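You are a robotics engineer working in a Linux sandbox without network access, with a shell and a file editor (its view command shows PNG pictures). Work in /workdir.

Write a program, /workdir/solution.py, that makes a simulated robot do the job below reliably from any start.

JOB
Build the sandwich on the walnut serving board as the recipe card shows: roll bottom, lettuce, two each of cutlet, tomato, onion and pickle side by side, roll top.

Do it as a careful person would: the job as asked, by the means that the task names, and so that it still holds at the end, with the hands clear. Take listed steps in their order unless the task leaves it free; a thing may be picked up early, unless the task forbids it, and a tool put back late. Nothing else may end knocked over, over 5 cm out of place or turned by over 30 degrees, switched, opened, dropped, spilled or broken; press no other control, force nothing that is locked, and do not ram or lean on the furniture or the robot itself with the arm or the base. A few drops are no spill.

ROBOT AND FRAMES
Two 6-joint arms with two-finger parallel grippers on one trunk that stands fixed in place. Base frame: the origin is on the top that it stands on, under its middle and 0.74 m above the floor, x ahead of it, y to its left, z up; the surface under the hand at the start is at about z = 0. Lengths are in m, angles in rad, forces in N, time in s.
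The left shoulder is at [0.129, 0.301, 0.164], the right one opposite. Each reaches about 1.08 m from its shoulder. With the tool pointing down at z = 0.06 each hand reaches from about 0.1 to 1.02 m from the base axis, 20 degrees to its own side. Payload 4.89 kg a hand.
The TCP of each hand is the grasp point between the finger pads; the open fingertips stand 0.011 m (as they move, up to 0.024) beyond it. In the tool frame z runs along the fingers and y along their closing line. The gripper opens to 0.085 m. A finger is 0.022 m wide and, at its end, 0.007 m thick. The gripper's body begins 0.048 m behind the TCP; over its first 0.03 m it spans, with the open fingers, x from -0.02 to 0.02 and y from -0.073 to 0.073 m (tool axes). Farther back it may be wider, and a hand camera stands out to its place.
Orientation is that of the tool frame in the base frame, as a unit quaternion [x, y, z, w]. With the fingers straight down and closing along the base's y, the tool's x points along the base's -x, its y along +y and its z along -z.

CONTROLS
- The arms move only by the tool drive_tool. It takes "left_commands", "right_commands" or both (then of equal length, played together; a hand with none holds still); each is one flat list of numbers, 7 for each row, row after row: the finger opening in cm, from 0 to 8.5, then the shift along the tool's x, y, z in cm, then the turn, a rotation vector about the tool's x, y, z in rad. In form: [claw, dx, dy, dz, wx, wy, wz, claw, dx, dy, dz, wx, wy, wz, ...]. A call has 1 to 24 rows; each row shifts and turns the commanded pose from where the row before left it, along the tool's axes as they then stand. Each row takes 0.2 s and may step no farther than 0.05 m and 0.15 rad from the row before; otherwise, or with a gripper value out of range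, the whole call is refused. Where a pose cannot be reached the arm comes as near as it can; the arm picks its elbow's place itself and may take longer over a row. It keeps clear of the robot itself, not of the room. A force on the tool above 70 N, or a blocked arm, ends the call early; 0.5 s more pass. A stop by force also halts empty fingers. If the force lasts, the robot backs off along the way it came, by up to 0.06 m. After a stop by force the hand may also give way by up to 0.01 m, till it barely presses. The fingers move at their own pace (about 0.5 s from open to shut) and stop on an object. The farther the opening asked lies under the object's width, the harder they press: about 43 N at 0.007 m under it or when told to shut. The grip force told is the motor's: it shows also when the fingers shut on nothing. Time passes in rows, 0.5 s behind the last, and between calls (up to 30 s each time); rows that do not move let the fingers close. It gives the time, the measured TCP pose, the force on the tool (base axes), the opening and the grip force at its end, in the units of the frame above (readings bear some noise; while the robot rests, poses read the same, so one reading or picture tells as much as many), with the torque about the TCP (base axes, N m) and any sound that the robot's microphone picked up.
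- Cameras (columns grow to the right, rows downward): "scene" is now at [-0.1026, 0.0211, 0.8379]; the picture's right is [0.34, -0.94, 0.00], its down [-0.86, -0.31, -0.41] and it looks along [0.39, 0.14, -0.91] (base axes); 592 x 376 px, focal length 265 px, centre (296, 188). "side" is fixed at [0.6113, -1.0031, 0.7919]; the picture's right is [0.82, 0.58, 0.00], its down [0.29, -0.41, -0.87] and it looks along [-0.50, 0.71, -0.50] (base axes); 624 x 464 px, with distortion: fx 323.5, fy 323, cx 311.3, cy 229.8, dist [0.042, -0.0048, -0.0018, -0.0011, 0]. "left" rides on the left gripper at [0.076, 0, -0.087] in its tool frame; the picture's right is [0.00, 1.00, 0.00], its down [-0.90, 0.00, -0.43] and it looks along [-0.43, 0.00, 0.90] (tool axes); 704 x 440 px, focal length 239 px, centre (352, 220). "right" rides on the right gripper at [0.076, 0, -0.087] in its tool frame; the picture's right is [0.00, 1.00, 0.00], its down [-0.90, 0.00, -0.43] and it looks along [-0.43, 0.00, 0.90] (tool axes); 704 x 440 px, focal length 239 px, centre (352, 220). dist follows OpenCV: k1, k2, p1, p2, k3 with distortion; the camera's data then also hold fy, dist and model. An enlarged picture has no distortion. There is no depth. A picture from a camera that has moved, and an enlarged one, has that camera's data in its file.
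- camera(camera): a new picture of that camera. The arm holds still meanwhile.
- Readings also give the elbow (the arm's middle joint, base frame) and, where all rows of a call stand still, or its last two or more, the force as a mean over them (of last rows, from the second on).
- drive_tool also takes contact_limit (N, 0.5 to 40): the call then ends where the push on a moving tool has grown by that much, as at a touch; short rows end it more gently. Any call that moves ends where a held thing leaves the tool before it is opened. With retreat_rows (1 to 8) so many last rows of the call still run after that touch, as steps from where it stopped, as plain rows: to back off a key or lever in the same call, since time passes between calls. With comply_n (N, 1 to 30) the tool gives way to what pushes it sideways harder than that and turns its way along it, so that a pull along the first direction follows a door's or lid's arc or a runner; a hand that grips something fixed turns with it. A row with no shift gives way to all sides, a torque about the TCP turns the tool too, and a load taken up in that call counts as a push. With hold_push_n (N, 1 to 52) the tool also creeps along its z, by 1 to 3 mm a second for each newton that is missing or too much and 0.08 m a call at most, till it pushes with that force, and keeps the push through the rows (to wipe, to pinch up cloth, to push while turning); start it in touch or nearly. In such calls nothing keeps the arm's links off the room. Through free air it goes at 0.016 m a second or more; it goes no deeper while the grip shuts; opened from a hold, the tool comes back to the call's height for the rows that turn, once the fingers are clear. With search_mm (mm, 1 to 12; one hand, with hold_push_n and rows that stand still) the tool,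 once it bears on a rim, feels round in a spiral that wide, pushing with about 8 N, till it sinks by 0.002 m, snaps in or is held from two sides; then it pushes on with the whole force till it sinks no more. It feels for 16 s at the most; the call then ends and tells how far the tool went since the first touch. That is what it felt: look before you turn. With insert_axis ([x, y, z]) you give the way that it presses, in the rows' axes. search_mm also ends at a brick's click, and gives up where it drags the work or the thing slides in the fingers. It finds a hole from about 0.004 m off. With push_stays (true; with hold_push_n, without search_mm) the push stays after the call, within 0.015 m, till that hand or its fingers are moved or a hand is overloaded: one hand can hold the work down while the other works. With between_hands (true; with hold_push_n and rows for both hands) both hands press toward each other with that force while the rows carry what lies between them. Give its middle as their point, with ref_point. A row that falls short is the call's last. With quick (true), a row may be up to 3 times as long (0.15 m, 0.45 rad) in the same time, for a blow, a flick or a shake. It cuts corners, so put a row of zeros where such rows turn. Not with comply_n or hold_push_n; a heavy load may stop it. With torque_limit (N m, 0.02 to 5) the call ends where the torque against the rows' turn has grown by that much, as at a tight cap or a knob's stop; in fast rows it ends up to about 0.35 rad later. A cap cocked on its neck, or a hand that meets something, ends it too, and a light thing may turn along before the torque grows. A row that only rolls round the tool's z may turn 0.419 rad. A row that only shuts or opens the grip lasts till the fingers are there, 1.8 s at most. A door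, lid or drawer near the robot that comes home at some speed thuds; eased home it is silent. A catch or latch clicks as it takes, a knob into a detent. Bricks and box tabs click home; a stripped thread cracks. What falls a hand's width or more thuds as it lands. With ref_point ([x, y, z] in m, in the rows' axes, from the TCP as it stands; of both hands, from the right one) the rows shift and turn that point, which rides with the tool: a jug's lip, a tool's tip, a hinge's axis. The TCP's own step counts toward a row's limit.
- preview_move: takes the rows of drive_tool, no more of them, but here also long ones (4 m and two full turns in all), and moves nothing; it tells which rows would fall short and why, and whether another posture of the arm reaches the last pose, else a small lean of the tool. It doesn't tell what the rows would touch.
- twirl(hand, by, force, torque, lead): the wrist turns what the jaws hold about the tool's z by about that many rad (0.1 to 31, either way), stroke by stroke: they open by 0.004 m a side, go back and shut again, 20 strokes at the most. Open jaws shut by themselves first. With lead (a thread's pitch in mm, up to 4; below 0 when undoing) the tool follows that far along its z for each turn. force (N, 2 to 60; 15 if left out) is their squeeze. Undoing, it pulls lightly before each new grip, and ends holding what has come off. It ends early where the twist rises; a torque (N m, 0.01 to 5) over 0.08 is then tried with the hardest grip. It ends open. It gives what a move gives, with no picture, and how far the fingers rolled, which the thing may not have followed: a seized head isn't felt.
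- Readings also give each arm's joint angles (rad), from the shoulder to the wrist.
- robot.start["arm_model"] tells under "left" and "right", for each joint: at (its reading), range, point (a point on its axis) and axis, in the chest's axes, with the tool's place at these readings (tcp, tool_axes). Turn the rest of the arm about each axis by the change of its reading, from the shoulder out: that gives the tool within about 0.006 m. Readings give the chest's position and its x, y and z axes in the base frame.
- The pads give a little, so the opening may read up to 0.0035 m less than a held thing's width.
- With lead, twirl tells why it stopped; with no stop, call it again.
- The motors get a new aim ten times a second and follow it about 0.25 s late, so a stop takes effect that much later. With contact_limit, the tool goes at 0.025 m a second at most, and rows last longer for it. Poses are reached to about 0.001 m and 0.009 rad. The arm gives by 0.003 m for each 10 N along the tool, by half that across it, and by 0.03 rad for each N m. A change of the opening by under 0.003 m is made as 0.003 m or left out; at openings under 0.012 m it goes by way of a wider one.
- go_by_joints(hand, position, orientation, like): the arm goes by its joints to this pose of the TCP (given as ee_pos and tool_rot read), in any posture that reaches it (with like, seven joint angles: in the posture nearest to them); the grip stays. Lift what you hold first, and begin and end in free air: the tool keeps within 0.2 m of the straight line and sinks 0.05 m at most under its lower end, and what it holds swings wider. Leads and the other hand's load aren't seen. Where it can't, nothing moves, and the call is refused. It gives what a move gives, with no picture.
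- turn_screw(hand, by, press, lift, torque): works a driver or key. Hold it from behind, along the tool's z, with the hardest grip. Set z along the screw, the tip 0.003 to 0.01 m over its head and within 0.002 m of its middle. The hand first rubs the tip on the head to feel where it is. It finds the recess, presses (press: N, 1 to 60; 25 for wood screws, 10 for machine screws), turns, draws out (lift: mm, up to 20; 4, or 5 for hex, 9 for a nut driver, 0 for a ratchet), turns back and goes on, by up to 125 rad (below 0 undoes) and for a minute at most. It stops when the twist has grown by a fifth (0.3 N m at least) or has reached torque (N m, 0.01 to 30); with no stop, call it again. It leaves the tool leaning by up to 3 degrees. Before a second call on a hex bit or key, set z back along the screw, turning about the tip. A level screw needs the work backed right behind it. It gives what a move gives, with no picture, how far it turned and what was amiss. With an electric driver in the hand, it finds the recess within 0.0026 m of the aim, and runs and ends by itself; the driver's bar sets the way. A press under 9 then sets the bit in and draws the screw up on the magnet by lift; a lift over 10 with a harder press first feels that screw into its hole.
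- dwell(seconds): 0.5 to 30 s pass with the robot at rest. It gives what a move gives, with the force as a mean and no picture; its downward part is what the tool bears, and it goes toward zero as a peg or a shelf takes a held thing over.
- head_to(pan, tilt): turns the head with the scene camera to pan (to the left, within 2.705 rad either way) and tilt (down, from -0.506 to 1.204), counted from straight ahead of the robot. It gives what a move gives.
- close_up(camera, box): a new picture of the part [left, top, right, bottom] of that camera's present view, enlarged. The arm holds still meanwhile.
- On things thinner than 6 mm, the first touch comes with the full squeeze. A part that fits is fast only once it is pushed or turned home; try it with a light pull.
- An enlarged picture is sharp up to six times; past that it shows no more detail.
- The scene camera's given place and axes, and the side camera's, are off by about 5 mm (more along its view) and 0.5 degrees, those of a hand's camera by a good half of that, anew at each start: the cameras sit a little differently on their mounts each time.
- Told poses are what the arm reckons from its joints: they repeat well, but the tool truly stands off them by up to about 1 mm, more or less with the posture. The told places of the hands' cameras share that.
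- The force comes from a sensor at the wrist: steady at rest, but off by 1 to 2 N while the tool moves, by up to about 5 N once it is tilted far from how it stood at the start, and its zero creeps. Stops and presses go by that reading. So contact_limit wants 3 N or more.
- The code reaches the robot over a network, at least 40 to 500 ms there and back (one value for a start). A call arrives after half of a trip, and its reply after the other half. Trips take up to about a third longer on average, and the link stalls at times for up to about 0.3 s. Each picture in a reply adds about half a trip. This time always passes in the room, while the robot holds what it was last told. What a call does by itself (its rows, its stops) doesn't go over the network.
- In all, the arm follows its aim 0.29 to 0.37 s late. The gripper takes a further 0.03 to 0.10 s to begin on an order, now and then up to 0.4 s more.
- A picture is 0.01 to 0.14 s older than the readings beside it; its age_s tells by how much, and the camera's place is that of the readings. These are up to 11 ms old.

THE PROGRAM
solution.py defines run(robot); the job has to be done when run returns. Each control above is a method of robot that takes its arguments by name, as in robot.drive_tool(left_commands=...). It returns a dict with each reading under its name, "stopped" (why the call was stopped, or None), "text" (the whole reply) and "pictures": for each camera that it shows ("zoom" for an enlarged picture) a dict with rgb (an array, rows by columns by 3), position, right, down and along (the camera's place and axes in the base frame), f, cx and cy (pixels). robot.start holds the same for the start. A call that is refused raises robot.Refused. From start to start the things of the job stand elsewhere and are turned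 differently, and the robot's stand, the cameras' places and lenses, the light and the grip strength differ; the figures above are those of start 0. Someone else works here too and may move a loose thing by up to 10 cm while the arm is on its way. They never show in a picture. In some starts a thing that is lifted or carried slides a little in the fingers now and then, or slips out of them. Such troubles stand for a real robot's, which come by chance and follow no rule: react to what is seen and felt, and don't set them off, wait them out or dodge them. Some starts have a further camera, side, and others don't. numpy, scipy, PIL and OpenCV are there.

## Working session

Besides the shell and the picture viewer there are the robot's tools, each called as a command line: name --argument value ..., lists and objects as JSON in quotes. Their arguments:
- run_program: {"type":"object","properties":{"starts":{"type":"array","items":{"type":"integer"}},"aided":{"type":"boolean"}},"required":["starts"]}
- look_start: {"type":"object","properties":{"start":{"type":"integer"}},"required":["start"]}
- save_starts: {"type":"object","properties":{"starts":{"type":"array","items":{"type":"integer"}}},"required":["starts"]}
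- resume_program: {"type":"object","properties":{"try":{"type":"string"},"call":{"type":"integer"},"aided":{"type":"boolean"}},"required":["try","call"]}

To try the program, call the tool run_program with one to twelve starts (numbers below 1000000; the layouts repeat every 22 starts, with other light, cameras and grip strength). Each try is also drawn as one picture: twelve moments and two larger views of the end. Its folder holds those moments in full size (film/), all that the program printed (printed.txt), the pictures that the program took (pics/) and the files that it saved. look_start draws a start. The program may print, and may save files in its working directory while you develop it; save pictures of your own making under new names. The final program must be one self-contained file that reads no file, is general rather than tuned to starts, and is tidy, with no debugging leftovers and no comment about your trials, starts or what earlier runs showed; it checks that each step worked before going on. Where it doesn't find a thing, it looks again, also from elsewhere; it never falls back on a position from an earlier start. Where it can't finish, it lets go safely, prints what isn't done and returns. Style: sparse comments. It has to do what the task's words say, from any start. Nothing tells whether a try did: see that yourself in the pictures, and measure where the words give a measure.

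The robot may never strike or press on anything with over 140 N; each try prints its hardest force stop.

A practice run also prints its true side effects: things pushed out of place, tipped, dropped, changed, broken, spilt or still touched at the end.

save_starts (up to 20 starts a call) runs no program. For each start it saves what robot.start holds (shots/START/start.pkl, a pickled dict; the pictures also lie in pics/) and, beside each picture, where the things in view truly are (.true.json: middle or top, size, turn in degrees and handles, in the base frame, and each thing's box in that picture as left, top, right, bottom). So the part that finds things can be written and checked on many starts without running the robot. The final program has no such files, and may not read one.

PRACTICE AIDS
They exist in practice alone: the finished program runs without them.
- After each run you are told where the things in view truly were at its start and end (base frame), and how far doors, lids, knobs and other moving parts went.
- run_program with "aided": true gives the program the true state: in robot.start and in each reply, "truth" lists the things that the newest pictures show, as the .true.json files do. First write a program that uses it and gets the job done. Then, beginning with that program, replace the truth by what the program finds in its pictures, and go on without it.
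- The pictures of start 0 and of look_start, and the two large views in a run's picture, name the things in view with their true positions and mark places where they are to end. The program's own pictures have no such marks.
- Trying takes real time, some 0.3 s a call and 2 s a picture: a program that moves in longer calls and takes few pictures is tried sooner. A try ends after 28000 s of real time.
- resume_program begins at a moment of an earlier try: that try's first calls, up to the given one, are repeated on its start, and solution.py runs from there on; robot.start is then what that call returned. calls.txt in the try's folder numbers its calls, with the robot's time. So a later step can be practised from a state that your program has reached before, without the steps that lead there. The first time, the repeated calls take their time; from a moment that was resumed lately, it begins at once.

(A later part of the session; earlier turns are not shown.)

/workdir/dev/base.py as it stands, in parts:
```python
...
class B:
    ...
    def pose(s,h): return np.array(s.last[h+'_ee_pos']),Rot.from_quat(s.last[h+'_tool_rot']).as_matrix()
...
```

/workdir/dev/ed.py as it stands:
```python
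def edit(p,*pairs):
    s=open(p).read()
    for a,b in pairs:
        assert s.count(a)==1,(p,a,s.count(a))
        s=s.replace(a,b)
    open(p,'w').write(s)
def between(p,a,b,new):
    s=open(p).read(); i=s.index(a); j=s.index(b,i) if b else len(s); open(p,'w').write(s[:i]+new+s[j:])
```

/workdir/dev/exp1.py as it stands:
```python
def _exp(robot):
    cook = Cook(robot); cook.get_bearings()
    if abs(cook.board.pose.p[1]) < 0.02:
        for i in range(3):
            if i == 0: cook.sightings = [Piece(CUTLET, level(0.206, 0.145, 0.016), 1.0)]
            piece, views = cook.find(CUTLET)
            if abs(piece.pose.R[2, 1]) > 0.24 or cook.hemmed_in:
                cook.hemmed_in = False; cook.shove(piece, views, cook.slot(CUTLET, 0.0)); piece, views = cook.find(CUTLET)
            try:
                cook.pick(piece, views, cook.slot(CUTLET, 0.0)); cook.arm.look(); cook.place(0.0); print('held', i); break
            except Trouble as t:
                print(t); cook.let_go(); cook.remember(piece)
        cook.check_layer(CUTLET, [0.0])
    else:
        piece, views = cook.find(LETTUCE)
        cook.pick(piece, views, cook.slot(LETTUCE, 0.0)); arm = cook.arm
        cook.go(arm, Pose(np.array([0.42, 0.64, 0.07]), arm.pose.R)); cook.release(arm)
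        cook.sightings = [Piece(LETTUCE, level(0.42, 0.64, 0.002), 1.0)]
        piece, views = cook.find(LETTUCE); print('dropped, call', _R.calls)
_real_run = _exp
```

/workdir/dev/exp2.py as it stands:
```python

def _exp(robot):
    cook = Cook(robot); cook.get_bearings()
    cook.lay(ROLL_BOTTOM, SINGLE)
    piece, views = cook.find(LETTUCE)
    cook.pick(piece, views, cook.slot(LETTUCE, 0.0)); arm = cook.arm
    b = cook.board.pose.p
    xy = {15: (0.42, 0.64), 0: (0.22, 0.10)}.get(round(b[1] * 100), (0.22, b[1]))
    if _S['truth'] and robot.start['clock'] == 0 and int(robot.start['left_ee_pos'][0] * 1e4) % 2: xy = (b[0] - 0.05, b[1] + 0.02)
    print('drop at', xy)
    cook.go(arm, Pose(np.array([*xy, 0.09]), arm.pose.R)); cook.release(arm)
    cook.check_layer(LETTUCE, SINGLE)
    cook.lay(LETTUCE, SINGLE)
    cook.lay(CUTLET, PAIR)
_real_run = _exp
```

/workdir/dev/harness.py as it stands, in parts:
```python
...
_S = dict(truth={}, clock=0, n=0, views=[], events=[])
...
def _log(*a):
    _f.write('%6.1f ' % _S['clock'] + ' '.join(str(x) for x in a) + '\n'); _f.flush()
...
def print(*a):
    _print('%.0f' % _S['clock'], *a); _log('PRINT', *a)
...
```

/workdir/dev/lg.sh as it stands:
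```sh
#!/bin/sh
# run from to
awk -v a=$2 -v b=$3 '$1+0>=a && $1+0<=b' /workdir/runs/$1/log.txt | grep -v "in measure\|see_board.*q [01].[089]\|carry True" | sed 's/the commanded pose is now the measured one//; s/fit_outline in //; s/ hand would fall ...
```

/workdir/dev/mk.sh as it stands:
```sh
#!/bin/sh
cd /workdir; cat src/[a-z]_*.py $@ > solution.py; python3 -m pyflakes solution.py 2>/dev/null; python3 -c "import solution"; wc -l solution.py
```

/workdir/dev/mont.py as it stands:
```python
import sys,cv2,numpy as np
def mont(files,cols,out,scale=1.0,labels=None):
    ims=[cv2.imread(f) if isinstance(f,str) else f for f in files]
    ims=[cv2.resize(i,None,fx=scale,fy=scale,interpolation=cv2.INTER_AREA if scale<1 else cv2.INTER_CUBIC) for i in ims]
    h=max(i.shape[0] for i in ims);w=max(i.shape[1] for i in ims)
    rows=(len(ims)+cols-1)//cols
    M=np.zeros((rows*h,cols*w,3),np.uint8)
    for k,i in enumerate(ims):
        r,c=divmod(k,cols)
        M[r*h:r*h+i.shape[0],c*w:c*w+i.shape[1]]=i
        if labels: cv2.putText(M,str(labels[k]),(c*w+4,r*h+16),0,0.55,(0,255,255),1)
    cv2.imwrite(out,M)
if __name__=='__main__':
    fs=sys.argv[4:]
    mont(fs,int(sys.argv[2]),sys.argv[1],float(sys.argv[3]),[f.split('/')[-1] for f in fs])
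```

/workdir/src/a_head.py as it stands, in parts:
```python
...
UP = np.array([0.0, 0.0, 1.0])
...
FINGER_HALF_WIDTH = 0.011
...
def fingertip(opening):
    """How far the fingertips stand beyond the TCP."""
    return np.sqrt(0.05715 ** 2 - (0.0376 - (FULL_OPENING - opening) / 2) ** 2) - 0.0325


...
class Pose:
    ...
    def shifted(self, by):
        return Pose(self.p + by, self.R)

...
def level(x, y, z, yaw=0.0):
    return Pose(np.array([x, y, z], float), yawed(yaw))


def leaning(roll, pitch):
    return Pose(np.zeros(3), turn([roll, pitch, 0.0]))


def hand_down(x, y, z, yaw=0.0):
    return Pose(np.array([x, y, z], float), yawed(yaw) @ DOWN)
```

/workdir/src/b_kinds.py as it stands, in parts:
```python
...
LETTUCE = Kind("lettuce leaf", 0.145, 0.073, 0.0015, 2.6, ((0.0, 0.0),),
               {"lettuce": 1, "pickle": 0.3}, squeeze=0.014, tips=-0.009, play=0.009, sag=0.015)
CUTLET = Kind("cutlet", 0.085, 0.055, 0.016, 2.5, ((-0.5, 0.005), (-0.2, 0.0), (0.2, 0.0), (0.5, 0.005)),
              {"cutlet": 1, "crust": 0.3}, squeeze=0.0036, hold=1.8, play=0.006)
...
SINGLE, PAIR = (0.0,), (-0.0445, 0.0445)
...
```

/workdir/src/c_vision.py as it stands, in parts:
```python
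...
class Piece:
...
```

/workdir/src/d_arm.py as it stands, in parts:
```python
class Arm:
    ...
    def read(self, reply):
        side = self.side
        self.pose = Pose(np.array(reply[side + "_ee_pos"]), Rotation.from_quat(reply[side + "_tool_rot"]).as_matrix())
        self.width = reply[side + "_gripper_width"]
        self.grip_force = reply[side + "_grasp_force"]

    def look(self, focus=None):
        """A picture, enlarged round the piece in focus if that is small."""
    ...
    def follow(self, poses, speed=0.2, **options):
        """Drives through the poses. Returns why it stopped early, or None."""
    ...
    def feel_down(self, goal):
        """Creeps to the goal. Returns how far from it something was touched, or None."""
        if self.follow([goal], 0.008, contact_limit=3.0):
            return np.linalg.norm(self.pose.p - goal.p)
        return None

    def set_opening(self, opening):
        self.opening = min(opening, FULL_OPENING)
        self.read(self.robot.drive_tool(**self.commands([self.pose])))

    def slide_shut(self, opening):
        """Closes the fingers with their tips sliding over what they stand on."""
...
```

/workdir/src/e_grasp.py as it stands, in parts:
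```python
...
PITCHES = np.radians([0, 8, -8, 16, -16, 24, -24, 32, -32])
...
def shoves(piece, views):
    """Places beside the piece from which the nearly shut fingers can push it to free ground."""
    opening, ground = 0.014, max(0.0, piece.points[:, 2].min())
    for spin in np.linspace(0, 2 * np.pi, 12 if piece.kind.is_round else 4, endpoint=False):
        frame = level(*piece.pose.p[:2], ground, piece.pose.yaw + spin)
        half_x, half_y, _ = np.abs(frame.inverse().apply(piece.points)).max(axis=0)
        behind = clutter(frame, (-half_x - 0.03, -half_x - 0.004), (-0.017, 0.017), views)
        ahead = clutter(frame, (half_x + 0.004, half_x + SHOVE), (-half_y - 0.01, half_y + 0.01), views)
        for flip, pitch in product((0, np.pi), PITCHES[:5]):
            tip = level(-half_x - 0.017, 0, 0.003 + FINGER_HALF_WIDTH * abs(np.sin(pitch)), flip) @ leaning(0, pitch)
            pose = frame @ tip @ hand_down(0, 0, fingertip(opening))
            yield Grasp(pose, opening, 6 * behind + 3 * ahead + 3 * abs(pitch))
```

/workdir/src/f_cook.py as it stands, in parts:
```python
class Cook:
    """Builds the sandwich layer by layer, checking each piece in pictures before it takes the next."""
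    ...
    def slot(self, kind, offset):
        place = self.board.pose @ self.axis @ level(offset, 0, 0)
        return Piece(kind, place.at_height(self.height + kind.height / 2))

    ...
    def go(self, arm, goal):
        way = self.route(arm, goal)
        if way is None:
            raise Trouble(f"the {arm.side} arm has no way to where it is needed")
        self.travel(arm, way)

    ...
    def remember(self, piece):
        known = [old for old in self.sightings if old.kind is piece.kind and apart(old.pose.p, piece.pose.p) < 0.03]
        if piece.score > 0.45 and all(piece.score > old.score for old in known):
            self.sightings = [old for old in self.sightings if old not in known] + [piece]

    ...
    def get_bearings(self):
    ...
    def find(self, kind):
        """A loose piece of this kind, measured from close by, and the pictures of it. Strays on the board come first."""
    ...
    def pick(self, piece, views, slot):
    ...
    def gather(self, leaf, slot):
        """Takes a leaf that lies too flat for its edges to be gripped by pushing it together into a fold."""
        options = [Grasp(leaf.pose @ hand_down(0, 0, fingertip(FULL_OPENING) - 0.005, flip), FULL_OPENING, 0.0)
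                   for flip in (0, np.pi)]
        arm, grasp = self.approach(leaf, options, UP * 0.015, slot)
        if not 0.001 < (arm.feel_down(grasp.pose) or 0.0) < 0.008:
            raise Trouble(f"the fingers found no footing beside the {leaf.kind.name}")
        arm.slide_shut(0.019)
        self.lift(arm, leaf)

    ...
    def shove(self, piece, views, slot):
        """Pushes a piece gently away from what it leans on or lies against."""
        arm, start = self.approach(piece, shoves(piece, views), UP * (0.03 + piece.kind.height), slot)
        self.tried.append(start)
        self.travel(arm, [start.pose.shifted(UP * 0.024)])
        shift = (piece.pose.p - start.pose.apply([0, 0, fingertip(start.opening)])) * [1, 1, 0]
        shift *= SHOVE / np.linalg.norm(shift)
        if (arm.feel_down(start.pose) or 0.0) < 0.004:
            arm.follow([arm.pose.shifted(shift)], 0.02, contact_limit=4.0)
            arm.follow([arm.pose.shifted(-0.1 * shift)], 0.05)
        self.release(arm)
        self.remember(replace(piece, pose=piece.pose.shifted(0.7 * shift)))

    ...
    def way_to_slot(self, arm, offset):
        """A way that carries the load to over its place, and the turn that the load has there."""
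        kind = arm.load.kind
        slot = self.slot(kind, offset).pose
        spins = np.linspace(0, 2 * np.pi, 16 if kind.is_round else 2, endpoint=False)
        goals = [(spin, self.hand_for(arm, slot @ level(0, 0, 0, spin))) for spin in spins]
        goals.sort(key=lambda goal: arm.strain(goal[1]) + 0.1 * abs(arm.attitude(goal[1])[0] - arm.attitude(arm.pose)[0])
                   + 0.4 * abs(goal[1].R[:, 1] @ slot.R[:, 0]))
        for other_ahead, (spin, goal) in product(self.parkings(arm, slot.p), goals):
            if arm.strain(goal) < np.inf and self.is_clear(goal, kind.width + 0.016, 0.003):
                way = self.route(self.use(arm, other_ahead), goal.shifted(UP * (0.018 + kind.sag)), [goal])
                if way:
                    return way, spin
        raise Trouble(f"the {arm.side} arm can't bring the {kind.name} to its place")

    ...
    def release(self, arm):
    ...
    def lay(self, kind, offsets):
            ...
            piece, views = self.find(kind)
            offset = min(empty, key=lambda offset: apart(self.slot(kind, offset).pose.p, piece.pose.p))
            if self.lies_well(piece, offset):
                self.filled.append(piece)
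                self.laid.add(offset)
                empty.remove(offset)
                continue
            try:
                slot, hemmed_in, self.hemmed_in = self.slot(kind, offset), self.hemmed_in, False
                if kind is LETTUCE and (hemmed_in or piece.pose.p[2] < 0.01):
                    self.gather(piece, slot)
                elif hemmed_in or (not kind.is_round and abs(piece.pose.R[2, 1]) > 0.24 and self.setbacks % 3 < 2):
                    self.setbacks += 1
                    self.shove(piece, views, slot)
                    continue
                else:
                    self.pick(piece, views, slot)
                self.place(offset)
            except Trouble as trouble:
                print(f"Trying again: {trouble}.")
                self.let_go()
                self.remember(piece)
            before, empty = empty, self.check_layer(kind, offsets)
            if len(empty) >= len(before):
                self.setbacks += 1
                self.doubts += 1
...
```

```bash
cd /workdir; dev/lg.sh 017_start8 112 165 200; echo; dev/lg.sh 017_start1 118 262 200 | grep -v "preview"; echo; dev/lg.sh 017_start2 110 290 200 | grep -v "preview"
```

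```text
 112.2    set_opening 0.0590 -> 0.0593 force 0.10 fz 0.2
 114.2 PRINT drop at (0.22, np.float64(0.07037844369058968))
 118.7    set_opening 0.0850 -> 0.0852 force 0.00 fz -0.6
 120.6 check_layer call 65 lettuce leaf 
 125.5    check_layer [20, 21] lettuce leaf [333.  73.  37.] yaw 88 tilt 0.0 q 0.00 | err [118.2  -1.8  35.8]
 125.5    check_layer empty [0.0] misses []
 125.5 find call 70 lettuce leaf
 138.4    measure in inspect [24, 26] lettuce leaf [215.  77.   1.] yaw 95 tilt 0.0 q 0.93 | err [ 0.2  1.8 -0.2]
 138.4 gather call 80  
 142.0    approach left open 0.085 cost 0.00 tool tilt 0 twist -0.70 at [0.2152 0.0768 0.0063]
 143.5   STOP call 83 stopped in row 4 (left hand): the force on the tool changed by as much as was asked; the commanded pose now lies on the row's line, as far along as the tool got
 143.5    feel_down touch 14.2 off [ 0.1 -0.2 14.2]
 143.5 PRINT Trying again: the fingers found no footing beside the lettuce leaf.
 143.5 let_go call 83
 145.3 check_layer call 84 lettuce leaf 
 150.2    check_layer [27, 28] lettuce leaf [333.  73.  37.] yaw 88 tilt 0.0 q 0.00 | err [118.2  -1.8  35.8]
 150.2    check_layer empty [0.0] misses []
 150.2 find call 89 lettuce leaf
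 156.0    measure in inspect [30, 32] lettuce leaf [215.  77.   1.] yaw 95 tilt 0.0 q 0.91 | err [ 0.1  2.  -0.2]
 156.0 gather call 96  
 160.7    approach left open 0.085 cost 0.00 tool tilt 0 twist -0.70 at [0.2151 0.077  0.0063]
 162.1   STOP call 99 stopped in row 4 (left hand): the force on the tool changed by as much as was asked; the commanded pose now lies on the row's line, as far along as the tool got
 162.1    feel_down touch 14.1 off [-0.   0.5 14.1]
 162.1 PRINT Trying again: the fingers found no footing beside the lettuce leaf.
 162.1 let_go call 99
 164.0 check_layer call 100 lettuce leaf 

 118.3 PRINT drop at (0.22, np.float64(0.04204716634924751))
 123.1    set_opening 0.0850 -> 0.0851 force 0.20 fz -0.3
 124.9 check_layer call 66 lettuce leaf 
 129.7    check_layer [20, 21] lettuce leaf [338.  46.  37.] yaw 85 tilt 0.0 q 0.00 | err [121.9  -3.9  30.8]
 129.7    check_layer empty [0.0] misses []
 129.7 find call 71 lettuce leaf
 144.1    measure in inspect [24, 26] lettuce leaf [216.  52.   6.] yaw 74 tilt 0.0 q 0.84 | err [-0.3  2.3  0.3]
 144.1 gather call 81  
 147.9    approach right open 0.085 cost 0.00 tool tilt 0 twist 0.32 at [0.2157 0.0523 0.0119]
 151.1    feel_down touch None off [-0.1 -0.3  0.1]
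 151.1 PRINT Trying again: the fingers found no footing beside the lettuce leaf.
 151.1 let_go call 84
 153.0 check_layer call 85 lettuce leaf 
 157.8    check_layer [27, 28] lettuce leaf [338.  46.  37.] yaw 85 tilt 0.0 q 0.00 | err [121.7  -3.9  30.8]
 157.8    check_layer empty [0.0] misses []
 157.8 find call 90 lettuce leaf
 164.4    measure in inspect [30, 32] lettuce leaf [215.  51.   8.] yaw 74 tilt 0.0 q 0.87 | err [-1.2  0.9  2.2]
 164.4 gather call 97  
 168.5    approach right open 0.085 cost 0.00 tool tilt 0 twist 0.32 at [0.2148 0.0509 0.0138]
 171.8    feel_down touch None off [-0.4  0.5  0.9]
 171.8 PRINT Trying again: the fingers found no footing beside the lettuce leaf.
 171.8 let_go call 100
 173.6 check_layer call 101 lettuce leaf 
 178.2    check_layer [33, 34] lettuce leaf [337.  46.  37.] yaw 85 tilt 0.0 q 0.00 | err [121.   -4.5  30.8]
 178.2    check_layer empty [0.0] misses []
 178.2 find call 106 lettuce leaf
 185.0    measure in inspect [38, 36] lettuce leaf [216.  52.   5.] yaw 74 tilt 0.0 q 0.81 | err [ 0.4  2.2 -1.2]
 185.0 gather call 113  
 189.2    approach right open 0.085 cost 0.00 tool tilt 0 twist 0.31 at [0.2164 0.0522 0.0104]
 192.5    feel_down touch None off [-0.3 -0.2  0.5]
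 192.5 PRINT Trying again: the fingers found no footing beside the lettuce leaf.
 192.5 let_go call 116
 194.3 check_layer call 117 lettuce leaf 
 199.7    check_layer [39, 40] lettuce leaf [338.  46.  37.] yaw 85 tilt 0.0 q 0.00 | err [122.2  -4.3  30.8]
 199.7    check_layer empty [0.0] misses []
 199.7 find call 122 lettuce leaf
 208.2    measure in inspect [42, 44] lettuce leaf [215.  50.  14.] yaw 75 tilt 0.0 q 0.67 | err [-1.4 -0.   8.4]
 208.2 pick call 129   
 213.0    approach right open 0.085 cost 0.00 tool tilt 0 twist 0.33 at [0.2146 0.05   0.0237]
 213.0    pick [45] lettuce leaf [213.  47.  14.] yaw 76 tilt 0.0 q 0.79 | err [-2.6 -3.2  8.4]
 218.6    feel_down touch None off [ 0.3 -0.  -0.7]
 219.9    set_opening 0.0590 -> 0.0592 force 0.10 fz 0.3
 221.9 place call 136 
 224.9 PRINT Trying again: the lettuce leaf slipped from the fingers.
 224.9 let_go call 139
 226.6    set_opening 0.0690 -> 0.0691 force 0.00 fz 0.4
 228.5 check_layer call 141 lettuce leaf 
 233.4    check_layer [47, 48] lettuce leaf [337.  46.  37.] yaw 85 tilt 0.0 q 0.00 | err [120.8  -4.4  30.8]
 233.4    check_layer empty [0.0] misses []
 233.4 find call 146 lettuce leaf
 242.0    measure in inspect [50, 52] lettuce leaf [216.  50.  10.] yaw 74 tilt 0.0 q 0.83 | err [-0.3  0.4  4.3]
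 242.0 pick call 153   
 248.1    approach right open 0.085 cost 1.13 tool tilt 0 twist -2.82 at [0.2157 0.0504 0.0201]
 248.1    pick [53] lettuce leaf [216.  51.  10.] yaw 75 tilt 0.0 q 0.78 | err [0.4 1.3 4.3]
 253.7    feel_down touch None off [-0.1  0.5 -0.1]
 254.9    set_opening 0.0590 -> 0.0592 force 0.80 fz 1.1
 257.1 place call 160 
 260.0 PRINT Trying again: the lettuce leaf slipped from the fingers.
 260.0 let_go call 163
 261.7    set_opening 0.0690 -> 0.0691 force 0.00 fz 0.1

 114.0    set_opening 0.0850 -> 0.0852 force 0.00 fz -0.5
 115.8 check_layer call 71 lettuce leaf 
 120.7    check_layer [24, 25] lettuce leaf [296. 103.  37.] yaw 90 tilt 0.0 q 0.00 | err [ 66.3 -15.8  23.8]
 120.7    check_layer empty [0.0] misses []
 120.7 find call 76 lettuce leaf
 126.2    measure in inspect [27, 29] lettuce leaf [230. 120.  14.] yaw 102 tilt 0.0 q 0.69 | err [-0.5  0.7  1.1]
 126.2 pick call 83   
 129.1    approach left open 0.085 cost 2.97 tool tilt 0 twist -0.70 at [0.2295 0.1197 0.0234]
 129.1    pick [30] lettuce leaf [231. 122.  14.] yaw 104 tilt 0.0 q 0.75 | err [1.  2.9 1.1]
 132.2   STOP call 88 stopped in row 4 (left hand): the force on the tool changed by as much as was asked; the commanded pose now lies on the row's line, as far along as the tool got
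 132.2    feel_down touch 20.4 off [ 0.7 -0.3 20.4]
 132.2 PRINT Trying again: a finger met something beside the lettuce leaf.
 132.2 let_go call 88
 134.0 check_layer call 89 lettuce leaf 
 138.1    see_board [31, 32] serving board [298. 101.   8.] yaw 90 tilt 0.0 q 0.78 | err [-2.1  1.1  0. ] dyaw -0.4 true tilt 0
 138.1    check_layer [31, 32] lettuce leaf [297. 104.  37.] yaw 90 tilt 0.0 q 0.00 | err [ 67.  -14.8  23.8]
 138.1    check_layer empty [0.0] misses []
 138.1 find call 94 lettuce leaf
 143.2    measure in inspect [34, 36] lettuce leaf [229. 119.  17.] yaw 102 tilt 0.0 q 0.77 | err [-1.3 -0.4  3.8]
 143.2 gather call 101  
 149.1    approach left open 0.085 cost 0.00 tool tilt 0 twist 2.44 at [0.2287 0.1186 0.0223]
 150.4   STOP call 104 stopped in row 3 (left hand): the force on the tool changed by as much as was asked; the commanded pose now lies on the row's line, as far along as the tool got
 150.4    feel_down touch 19.1 off [ 0.1 -0.2 19.1]
 150.4 PRINT Trying again: the fingers found no footing beside the lettuce leaf.
 150.4 let_go call 104
 153.4 check_layer call 106 lettuce leaf 
 160.1    check_layer [37, 38] lettuce leaf [296. 103.  37.] yaw 90 tilt 0.0 q 0.00 | err [ 66.5 -15.9  23.8]
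 160.1    check_layer empty [0.0] misses []
 160.1 find call 111 lettuce leaf
 166.7    measure in inspect [40, 42] lettuce leaf [230. 121.  13.] yaw 103 tilt 0.0 q 0.58 | err [ 0.2  2.1 -0.1]
 166.7 pick call 118   
 175.4    approach left open 0.085 cost 3.50 tool tilt 0 twist 2.45 at [0.2302 0.1211 0.0222]
 175.4    pick [43] lettuce leaf [233. 116.  13.] yaw 99 tilt 0.0 q 0.86 | err [ 3.3 -3.2 -0.1]
 175.4 PRINT Trying again: the lettuce leaf is no longer where it was.
 175.4 let_go call 122
 177.5 check_layer call 123 lettuce leaf 
 186.7    see_board [44, 45] serving board [299. 102.   8.] yaw 90 tilt 0.0 q 0.74 | err [-1.4  1.7  0. ] dyaw -0.3 true tilt 0
 186.7    check_layer [44, 45] lettuce leaf [298. 105.  37.] yaw 90 tilt 0.0 q 0.00 | err [ 67.6 -14.2  23.8]
 186.7    check_layer empty [0.0] misses []
 186.7 find call 129 lettuce leaf
 193.7    measure in inspect [47, 49] lettuce leaf [230. 119.  11.] yaw 102 tilt 0.0 q 0.79 | err [-0.2  0.3 -1.8]
 193.7 pick call 136   
 198.4    approach left open 0.085 cost 3.83 tool tilt 0 twist -0.70 at [0.2298 0.1193 0.0205]
 198.4    pick [50] lettuce leaf [231. 122.  11.] yaw 103 tilt 0.0 q 0.74 | err [ 1.   2.5 -1.8]
 201.1   STOP call 141 stopped in row 2 (left hand): the force on the tool changed by as much as was asked; the commanded pose now lies on the row's line, as far along as the tool got
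 201.1    feel_down touch 23.0 off [ 0.4 -0.4 23. ]
 201.1 PRINT Trying again: a finger met something beside the lettuce leaf.
 201.1 let_go call 141
 204.0 check_layer call 143 lettuce leaf 
 210.1    check_layer [51, 52] lettuce leaf [297. 102.  37.] yaw 90 tilt 0.0 q 0.00 | err [ 66.6 -16.9  23.8]
 210.1    check_layer empty [0.0] misses []
 210.1 find call 148 lettuce leaf
 218.4    measure in inspect [54, 56] lettuce leaf [230. 121.  12.] yaw 102 tilt 0.0 q 0.56 | err [ 0.4  2.5 -1.4]
 218.4 gather call 155  
 229.4    approach left open 0.085 cost 0.00 tool tilt 0 twist 2.43 at [0.2304 0.1215 0.0171]
 230.6   STOP call 160 stopped in row 3 (left hand): the force on the tool changed by as much as was asked; the commanded pose now lies on the row's line, as far along as the tool got
 230.6    feel_down touch 15.1 off [ 0.4 -1.2 15.1]
 230.6 PRINT Trying again: the fingers found no footing beside the lettuce leaf.
 230.6 let_go call 160
 232.4 check_layer call 161 lettuce leaf 
 242.6    see_board [57, 58] serving board [300. 101.   8.] yaw 90 tilt 0.0 q 0.72 | err [-0.4  1.5  0. ] dyaw -0.2 true tilt 0
 242.6    check_layer [57, 58] lettuce leaf [299. 105.  37.] yaw 90 tilt 0.0 q 0.00 | err [ 68.6 -14.5  23.8]
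 242.6    check_layer empty [0.0] misses []
 242.6 find call 167 lettuce leaf
 248.8    measure in inspect [60, 62] lettuce leaf [229. 120.  14.] yaw 102 tilt 0.0 q 0.76 | err [-0.6  1.   0.6]
 248.8 pick call 174   
 256.3    approach left open 0.085 cost 3.97 tool tilt 0 twist 2.44 at [0.2294 0.12   0.023 ]
 256.3    pick [63] lettuce leaf [233. 115.  14.] yaw 99 tilt 0.0 q 0.88 | err [ 2.9 -3.5  0.6]
 256.3 PRINT Trying again: the lettuce leaf is no longer where it was.
 256.3 let_go call 178
 258.3 check_layer call 179 lettuce leaf 
 265.8    see_board [64, 65] serving board [298. 101.   8.] yaw 90 tilt 0.0 q 0.68 | err [-2.   1.1  0. ] dyaw -0.5 true tilt 0
 265.8    check_layer [64, 65] lettuce leaf [297. 104.  37.] yaw 89 tilt 0.0 q 0.00 | err [ 67.1 -14.9  23.8]
 265.8    check_layer empty [0.0] misses []
 265.8 find call 184 lettuce leaf
 270.8    measure in inspect [67, 69] lettuce leaf [229. 119.  17.] yaw 102 tilt 0.0 q 0.77 | err [-1.3 -0.4  3.8]
 270.8 pick call 191   
 274.7    approach left open 0.085 cost 0.01 tool tilt 0 twist -0.70 at [0.2287 0.1186 0.0261]
 274.7    pick [70] lettuce leaf [231. 122.  17.] yaw 103 tilt 0.0 q 0.70 | err [0.8 3.5 3.8]
 280.0    feel_down touch None off [ 0.4 -0.1  0.8]
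 281.8    set_opening 0.0590 -> 0.0628 force 4.00 fz 8.5
 285.0 place call 199 
 287.3 PRINT Trying again: the lettuce leaf slipped from the fingers.
 287.3 let_go call 202
 288.7    set_opening 0.0690 -> 0.0696 force 0.10 fz -0.2
```

```bash
cd /workdir; grep -h "PRINT Trying" runs/00[89]_*/log.txt runs/01[012]_*/log.txt | sed 's/.*again: //' | sort | uniq -c | sort -rn; ls -d runs/00[89]_* runs/01[012]_* | wc -l
cat > dev/exp3.py <<'EOF'

def _exp(robot):
    cook = Cook(robot); cook.get_bearings()
    piece, views = cook.find(LETTUCE)
    cook.pick(piece, views, cook.slot(LETTUCE, 0.0)); arm = cook.arm
    cook.go(arm, Pose(np.array([0.42, 0.64, 0.07]), arm.pose.R)); cook.release(arm)
    cook.sightings = [Piece(LETTUCE, level(0.42, 0.64, 0.002), 1.0)]
    for wide, closed in ((0.062, 0.016), (0.062, 0.0125), (0.05, 0.0125), (0.07, 0.016)):
        piece, views = cook.find(LETTUCE); print('dropped, call', _R.calls)
        goal = min((hand_down(*piece.pose.p[:2], fingertip(wide) - 0.004, piece.pose.yaw + f) for f in (0, np.pi)), key=arm.strain)
        arm.opening = wide
        cook.go(arm, goal.shifted(UP * 0.012))
        arm.feel_down(goal)
        _log('tip z', arm.pose.p[2] - fingertip(arm.width))
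        arm.slide_shut(closed); v = arm.look(); _log('view', v.n, arm.width, arm.grip_force)
        low = arm.pose
        _log(arm.follow([arm.pose.shifted(UP * 0.05)], 0.05)); v = arm.look(); _log('view', v.n, arm.grip_force, [(t['centre'], t['top_z']) for t in _S['truth'] if 'lettuce' in t['name']])
        _log(arm.follow([arm.pose.shifted(np.array([-0.1, 0, 0])), arm.pose], 0.12)); v = arm.look(); _log('view', v.n, [(t['centre'], t['top_z']) for t in _S['truth'] if 'lettuce' in t['name']])
        arm.follow([low.shifted(UP * 0.003)], 0.03)
        arm.set_opening(0.085); cook.release(arm); cook.remember(piece)
    cook.find(LETTUCE)
_real_run = _exp
EOF
dev/mk.sh dev/harness.py dev/exp3.py; rm -f log.txt
```

```text
     10 the cutlet slipped from the fingers.
      8 the tomato slice slipped from the fingers.
      7 the right arm can't bring the onion slice to its place.
      3 the right arm has no way to where it is needed.
      3 the pickle chip slipped from the fingers.
      3 the onion slice is no longer where it was.
      2 the onion slice slipped from the fingers.
      1 the roll top is no longer where it was.
      1 the roll bottom is no longer where it was.
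      1 the pickle chip is no longer where it was.
      1 the left arm has no way to where it is needed.
      1 the cutlet is no longer where it was.
      1 the board is no longer where it was.
      1 neither arm reaches the pickle chip.
      1 a finger met something beside the pickle chip.
31
1383 solution.py
```

run_program --starts '[5]' --aided true

```text
start 5: the program ran to its end; ended at 253 s after 127 calls; force stops 0; side effects: none; picture: runs/018_start5/film.png
truly, at the start (base frame, m): roll bottom middle [0.228, 0.632, 0.01], turned -125.0 degrees; lettuce leaf middle [0.523, -0.107, 0.019], its own corners [[0.512, -0.043, 0.017], [0.482, -0.155, 0.018], [0.535, -0.169, 0.018], [0.566, -0.058, 0.017]], 100% lying open; fried cutlet middle [0.203, 0.328, 0.015], turned -65.0 degrees; fried cutlet middle [0.38, 0.338, 0.021], turned -8.0 degrees; tomato slice middle [0.149, -0.188, 0.005], turned -154.0 degrees; tomato slice middle [0.118, -0.053, 0.005], turned 3.0 degrees; red onion slice middle [0.333, -0.186, 0.011], turned -16.0 degrees; red onion slice middle [0.468, 0.122, 0.005], turned -106.0 degrees; pickle chip middle [0.345, -0.03, 0.011], turned -104.0 degrees; pickle chip middle [0.245, 0.152, 0.005], turned -5.0 degrees; roll top middle [0.381, 0.461, 0.013], turned -2.0 degrees; walnut serving board middle [0.35, 0.15, 0.008], turned -90.0 degrees; recipe card middle [0.634, 0.204, 0.133], turned -92.0 degrees; white prep mat middle [0.305, -0.138, 0.003], turned -95.0 degrees; small draining rack middle [0.332, 0.359, 0.007], turned -94.0 degrees
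truly, at the end (base frame, m): roll bottom middle [0.228, 0.632, 0.01], turned -125.0 degrees; lettuce leaf middle [0.412, 0.633, 0.005], its own corners [[0.411, 0.697, 0.001], [0.366, 0.591, 0.002], [0.415, 0.571, 0.005], [0.459, 0.676, 0.002]], 100% lying open; fried cutlet middle [0.203, 0.328, 0.015], turned -65.0 degrees; fried cutlet middle [0.38, 0.338, 0.021], turned -8.0 degrees; tomato slice middle [0.149, -0.188, 0.005], turned -154.0 degrees; tomato slice middle [0.118, -0.053, 0.005], turned 3.0 degrees; red onion slice middle [0.333, -0.186, 0.011], turned -16.0 degrees; red onion slice middle [0.468, 0.122, 0.005], turned -106.0 degrees; pickle chip middle [0.345, -0.03, 0.011], turned -104.0 degrees; pickle chip middle [0.245, 0.152, 0.005], turned -5.0 degrees; roll top middle [0.381, 0.461, 0.013], turned -2.0 degrees; walnut serving board middle [0.35, 0.15, 0.008], turned -90.0 degrees; small draining rack middle [0.332, 0.359, 0.007], turned -94.0 degrees; pepperoni pizza slice middle [0.11, -0.965, 0.01], turned -4.0 degrees; basil pizza slice middle [0.26, -0.965, 0.01], turned 4.0 degrees
80 dropped, call 45
113 dropped, call 64
145 dropped, call 83
186 dropped, call 105
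```

```bash
cd /workdir; dev/lg.sh 018_start5 78 270 200 | grep -v "STOP.*as much as was asked"; python3 dev/lib.py 018_start5 $(grep " view " runs/018_start5/log.txt | awk '{print $3}')
```

```text
  80.2    measure in inspect [13, 15] lettuce leaf [416. 647.   1.] yaw 82 tilt 0.0 q 0.85 | err [-0.5  1.7 -0.2]
  80.2 PRINT dropped, call 45
  86.9    feel_down touch 5.8 off [0.5 0.6 5.8]
  86.9 tip z 0.001861134226315224
  95.6 view 16 0.0155 1.3
  98.1 None
  98.1 view 17 0.1 [([0.418, 0.645, 0.004], 0.013)]
 101.4 None
 101.4 view 18 [([0.418, 0.645, 0.004], 0.013)]
 106.0    set_opening 0.0850 -> 0.0853 force 0.10 fz 0.5
 107.9 find call 57 lettuce leaf
 113.4    measure in inspect [20, 22] lettuce leaf [415. 642.   1.] yaw 81 tilt 0.0 q 0.59 | err [-1.2 -3.3 -3.3]
 113.4 PRINT dropped, call 64
 120.1    feel_down touch 5.4 off [-0.3  0.3  5.4]
 120.1 tip z 0.0014611342263152229
 126.9 view 23 0.0116 1.3
 129.5 None
 129.5 view 24 0.1 [([0.414, 0.636, 0.005], 0.014)]
 132.8 None
 132.8 view 25 [([0.414, 0.636, 0.005], 0.014)]
 137.8    set_opening 0.0850 -> 0.0853 force 0.10 fz 0.5
 139.6 find call 76 lettuce leaf
 145.1    measure in inspect [29, 27] lettuce leaf [412. 634.   1.] yaw 74 tilt 0.0 q 0.38 | err [-1.7 -2.5 -4.2]
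 145.1 PRINT dropped, call 83
 151.4    feel_down touch 5.4 off [-0.5  0.1  5.4]
 151.4 tip z 0.0014768542670875635
 159.8 view 30 0.0125 1.0
 162.4 None
 162.4 view 31 0.1 [([0.413, 0.636, 0.005], 0.014)]
 165.7 None
 165.7 view 32 [([0.413, 0.636, 0.005], 0.014)]
 170.5    set_opening 0.0850 -> 0.0853 force 0.10 fz 0.5
 172.3 find call 95 lettuce leaf
 185.5    measure in inspect [35, 37] lettuce leaf [411. 635.  15.] yaw 72 tilt 0.0 q 0.34 | err [-2.  -0.6  9.6]
 185.5 PRINT dropped, call 105
 192.0    feel_down touch 4.0 off [-0.2 -0.3  4. ]
 192.0 tip z 0.00014349888817806813
 226.5 view 38 0.0153 0.1
 229.0 None
 229.0 view 39 0.1 [([0.412, 0.633, 0.005], 0.014)]
 232.3 None
 232.3 view 40 [([0.412, 0.633, 0.005], 0.014)]
 237.1    set_opening 0.0850 -> 0.0853 force 0.10 fz 0.3
 239.0 find call 117 lettuce leaf
 252.5    measure in inspect [45, 43] lettuce leaf [410. 632.  16.] yaw 69 tilt 0.0 q 0.33 | err [-1.8 -1.  10.7]
 252.5 real 315 cpu 17 calls 127
```

View /workdir/dev/m1.png

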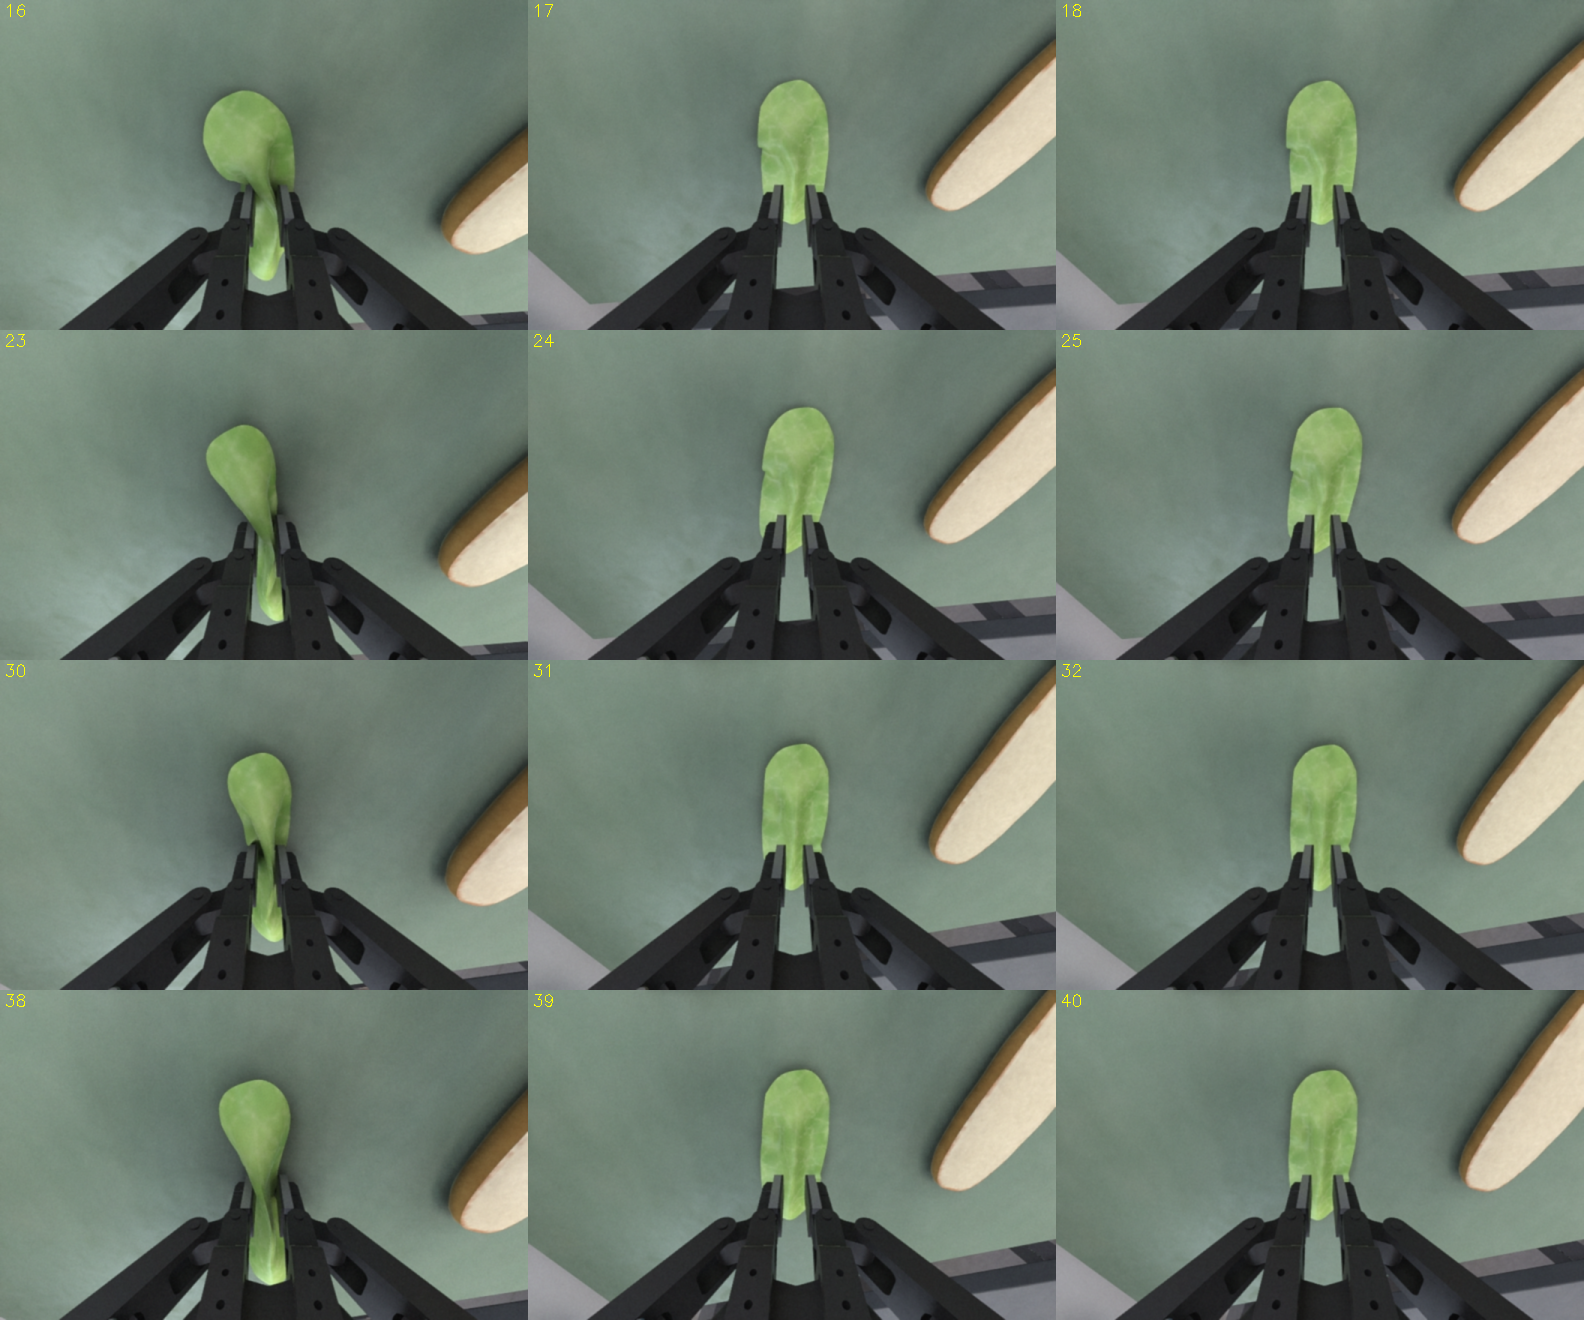

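```bash
cd /workdir; cat > /tmp/e.py <<'EOF'
exec(open('dev/ed.py').read())
edit('src/e_grasp.py',('"""Places beside the piece from which the nearly shut fingers can push it to free ground."""','"""Places from which the nearly shut fingers can push the piece, or drag a leaf, to free ground."""'),
('''        for flip, pitch in product((0, np.pi), PITCHES[:5]):
            tip = level(-half_x - 0.017, 0, 0.003 + FINGER_HALF_WIDTH * abs(np.sin(pitch)), flip) @ leaning(0, pitch)
''','''        x, z, cost = (-0.01, -0.01, 1 - behind) if piece.kind is LETTUCE else (-half_x - 0.017, 0.003, 6 * behind)
        for flip, pitch in product((0, np.pi), PITCHES[:5]):
            tip = level(x, 0, z + FINGER_HALF_WIDTH * abs(np.sin(pitch)), flip) @ leaning(0, pitch)
'''),('6 * behind + 3 * ahead','cost + 3 * ahead'))
edit('src/f_cook.py',('''        if not 0.001 < (arm.feel_down(grasp.pose) or 0.0) < 0.008:
''','''        if not 0.002 < (arm.feel_down(grasp.pose) or 0.0) < 0.008:
            self.hemmed_in = True
'''),
('''        if (arm.feel_down(start.pose) or 0.0) < 0.004:
''','''        if (arm.feel_down(start.pose) or 0.0) < 0.004 or piece.kind is LETTUCE:
'''))
between('src/f_cook.py','''            try:
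                slot, hemmed_in''','''                else:
                    self.pick(piece''','''            slot = self.slot(kind, offset)
            try:
                if self.hemmed_in or (not kind.is_round and abs(piece.pose.R[2, 1]) > 0.24 and self.setbacks % 3 < 2):
                    self.setbacks, self.hemmed_in = self.setbacks + 1, False
                    self.shove(piece, views, slot)
                    continue
                if kind is LETTUCE and piece.pose.p[2] < 0.015:
                    self.gather(piece, slot)
''')
edit('dev/exp2.py',("    cook.lay(CUTLET, PAIR)\n",""))
EOF
python3 /tmp/e.py; grep -h "measure in inspect.*lettuce" runs/01[012]_*/log.txt | sed 's/.*leaf \[//' | awk '{print $3}' | tr -d '].' | sort -n | uniq -c; dev/mk.sh dev/harness.py dev/exp2.py; rm -f log.txt
```

```text
      2 18
      3 19
      5 20
      2 21
1377 solution.py
```

run_program --starts '[1,2,8]' --aided true

```text
start 1: the program ran to its end; ended at 226 s after 129 calls; force stops 0; side effects: none; picture: runs/019_start1/film.png
truly, at the start (base frame, m): roll bottom middle [0.251, 0.513, 0.01], turned 2.0 degrees; lettuce leaf middle [0.487, -0.191, 0.019], its own corners [[0.481, -0.126, 0.017], [0.442, -0.235, 0.018], [0.493, -0.254, 0.018], [0.534, -0.145, 0.017]], 100% lying open; fried cutlet middle [0.212, 0.226, 0.021], turned -111.0 degrees; fried cutlet middle [0.478, 0.216, 0.008], turned 8.0 degrees; tomato slice middle [0.278, -0.277, 0.011], turned 179.0 degrees; tomato slice middle [0.195, 0.111, 0.005], turned 64.0 degrees; red onion slice middle [0.235, -0.385, 0.005], turned -167.0 degrees; red onion slice middle [0.492, 0.046, 0.005], turned -46.0 degrees; pickle chip middle [0.213, -0.008, 0.005],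 turned 140.0 degrees; pickle chip middle [0.341, -0.252, 0.011], turned -177.0 degrees; roll top middle [0.319, 0.385, 0.013], turned 4.0 degrees; walnut serving board middle [0.339, 0.043, 0.008], turned -94.0 degrees; upturned relish dish middle [0.487, -0.191, 0.01], turned -110.0 degrees; recipe card middle [0.65, 0.067, 0.133], turned -89.0 degrees; small draining rack middle [0.301, 0.264, 0.007], turned -88.0 degrees; white prep mat middle [0.29, -0.225, 0.003], turned -90.0 degrees
truly, at the end (base frame, m): roll bottom middle [0.337, 0.045, 0.026], turned -95.0 degrees; lettuce leaf middle [0.337, 0.045, 0.037], its own corners [[0.313, 0.106, 0.037], [0.305, -0.01, 0.037], [0.36, -0.014, 0.038], [0.37, 0.101, 0.037]], 100% lying open; fried cutlet middle [0.212, 0.226, 0.021], turned -111.0 degrees; fried cutlet middle [0.478, 0.216, 0.008], turned 8.0 degrees; tomato slice middle [0.278, -0.277, 0.011], turned 179.0 degrees; tomato slice middle [0.195, 0.111, 0.005], turned 64.0 degrees; red onion slice middle [0.235, -0.385, 0.005], turned -167.0 degrees; red onion slice middle [0.492, 0.046, 0.005], turned -46.0 degrees; pickle chip middle [0.207, -0.03, 0.005], turned 143.0 degrees; pickle chip middle [0.341, -0.252, 0.011], turned -177.0 degrees; roll top middle [0.319, 0.385, 0.013], turned 4.0 degrees; walnut serving board middle [0.339, 0.043, 0.008], turned -94.0 degrees; small draining rack middle [0.301, 0.264, 0.007], turned -88.0 degrees; recipe card middle [0.65, 0.067, 0.133], turned -89.0 degrees; upturned relish dish middle [0.487, -0.191, 0.01], turned -110.0 degrees; white prep mat middle [0.29, -0.225, 0.003], turned -90.0 degrees
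121 drop at (0.22, np.float64(0.042035229367325316))
154 Trying again: the fingers found no footing beside the lettuce leaf.

start 2: the program ran to its end; ended at 405 s after 255 calls; force stops 0; side effects: none; picture: runs/019_start2/film.png
truly, at the start (base frame, m): roll bottom middle [0.238, 0.543, 0.01], turned 16.0 degrees; lettuce leaf middle [0.461, -0.117, 0.019], its own corners [[0.42, -0.066, 0.017], [0.447, -0.179, 0.018], [0.501, -0.166, 0.018], [0.475, -0.053, 0.017]], 100% lying open; fried cutlet middle [0.166, 0.268, 0.015], turned 61.0 degrees; fried cutlet middle [0.341, 0.328, 0.021], turned -107.0 degrees; tomato slice middle [0.419, 0.03, 0.005], turned -109.0 degrees; tomato slice middle [0.126, 0.013, 0.005], turned 89.0 degrees; red onion slice middle [0.443, -0.308, 0.005], turned -176.0 degrees; red onion slice middle [0.315, -0.077, 0.011], turned 101.0 degrees; pickle chip middle [0.319, -0.365, 0.005], turned 53.0 degrees; pickle chip middle [0.064, -0.211, 0.005], turned 74.0 degrees; roll top middle [0.307, 0.422, 0.013], turned -4.0 degrees; walnut serving board middle [0.3, 0.1, 0.008], turned -90.0 degrees; recipe card middle [0.61, 0.187, 0.133], turned -88.0 degrees; white prep mat middle [0.24, -0.175, 0.003], turned -90.0 degrees
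truly, at the end (base frame, m): roll bottom middle [0.297, 0.091, 0.026], turned -114.0 degrees; lettuce leaf middle [0.283, 0.106, 0.038], its own corners [[0.259, 0.161, 0.019], [0.261, 0.049, 0.041], [0.313, 0.054, 0.046], [0.301, 0.166, 0.048]], 88% lying open; fried cutlet middle [0.166, 0.268, 0.015], turned 61.0 degrees; fried cutlet middle [0.341, 0.328, 0.021], turned -107.0 degrees; tomato slice middle [0.419, 0.03, 0.005], turned -109.0 degrees; tomato slice middle [0.126, 0.013, 0.005], turned 89.0 degrees; red onion slice middle [0.443, -0.308, 0.005], turned -176.0 degrees; red onion slice middle [0.315, -0.077, 0.011], turned 101.0 degrees; pickle chip middle [0.319, -0.365, 0.005], turned 53.0 degrees; pickle chip middle [0.064, -0.211, 0.005], turned 74.0 degrees; roll top middle [0.307, 0.422, 0.012]; walnut serving board middle [0.291, 0.099, 0.008], turned -87.0 degrees
51 Trying again: the roll bottom is no longer where it was.
153 drop at (np.float64(0.2474670381339379), np.float64(0.12024212347026406))
185 Trying again: the lettuce leaf slipped from the fingers.
204 Trying again: the fingers found no footing beside the lettuce leaf.
247 Trying again: the fingers found no footing beside the lettuce leaf.
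Traceback (most recent call last):
  File "solution.py", line 1359, in run
    try: _real_run(_R)
         ~~~~~~~~~^^^^
  File "solution.py", line 1376, in _exp
    cook.lay(LETTUCE, SINGLE)
    ~~~~~~~~^^^^^^^^^^^^^^^^^
  File "solution.py", line 1224, in lay
    piece, views = self.find(kind)
                   ~~~~~~~~~^^^^^^
  File "solution.py", line 1340, in g
    r = f(s, *a, **k)
  File "solution.py", line 1027, in find
    raise Trouble(f"no loose {kind.name} was found")
<run_path>.Trouble: no loose lettuce leaf was found

start 8: the program ran to its end; ended at 216 s after 128 calls; force stops 0; side effects: none; picture: runs/019_start8/film.png
truly, at the start (base frame, m): roll bottom middle [0.305, 0.554, 0.01], turned 112.0 degrees; lettuce leaf middle [0.46, -0.114, 0.019], its own corners [[0.436, -0.054, 0.017], [0.429, -0.169, 0.018], [0.483, -0.173, 0.018], [0.492, -0.057, 0.017]], 100% lying open; fried cutlet middle [0.285, 0.255, 0.021], turned -96.0 degrees; fried cutlet middle [0.395, 0.255, 0.021], turned -87.0 degrees; tomato slice middle [0.202, -0.154, 0.011], turned -119.0 degrees; tomato slice middle [0.462, 0.128, 0.005], turned 98.0 degrees; red onion slice middle [0.299, -0.415, 0.005], turned 50.0 degrees; red onion slice middle [0.408, -0.372, 0.005], turned -123.0 degrees; pickle chip middle [0.206, -0.059, 0.005], turned -48.0 degrees; pickle chip middle [0.306, -0.19, 0.011], turned 36.0 degrees; roll top middle [0.383, 0.385, 0.013], turned -178.0 degrees; walnut serving board middle [0.334, 0.07, 0.008], turned -91.0 degrees; recipe card middle [0.647, 0.117, 0.133], turned -95.0 degrees; small draining rack middle [0.34, 0.255, 0.007], turned -90.0 degrees
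truly, at the end (base frame, m): roll bottom middle [0.335, 0.071, 0.026], turned 89.0 degrees; lettuce leaf middle [0.334, 0.07, 0.037], its own corners [[0.307, 0.129, 0.037], [0.306, 0.013, 0.037], [0.361, 0.013, 0.038], [0.363, 0.128, 0.037]], 100% lying open; fried cutlet middle [0.285, 0.255, 0.021], turned -96.0 degrees; fried cutlet middle [0.395, 0.255, 0.021], turned -87.0 degrees; tomato slice middle [0.202, -0.154, 0.011], turned -119.0 degrees; tomato slice middle [0.462, 0.128, 0.005], turned 98.0 degrees; red onion slice middle [0.299, -0.415, 0.005], turned 50.0 degrees; red onion slice middle [0.408, -0.372, 0.005], turned -123.0 degrees; pickle chip middle [0.206, -0.059, 0.005], turned -48.0 degrees; pickle chip middle [0.306, -0.19, 0.011], turned 36.0 degrees; roll top middle [0.383, 0.385, 0.013], turned -178.0 degrees; walnut serving board middle [0.334, 0.07, 0.008], turned -91.0 degrees; small draining rack middle [0.34, 0.255, 0.007], turned -90.0 degrees; recipe card middle [0.647, 0.117, 0.133], turned -95.0 degrees; upturned relish dish middle [0.46, -0.114, 0.01], turned -94.0 degrees; white prep mat middle [0.246, -0.241, 0.003], turned -73.0 degrees
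116 drop at (0.22, np.float64(0.07049377558905147))
146 Trying again: the fingers found no footing beside the lettuce leaf.
```

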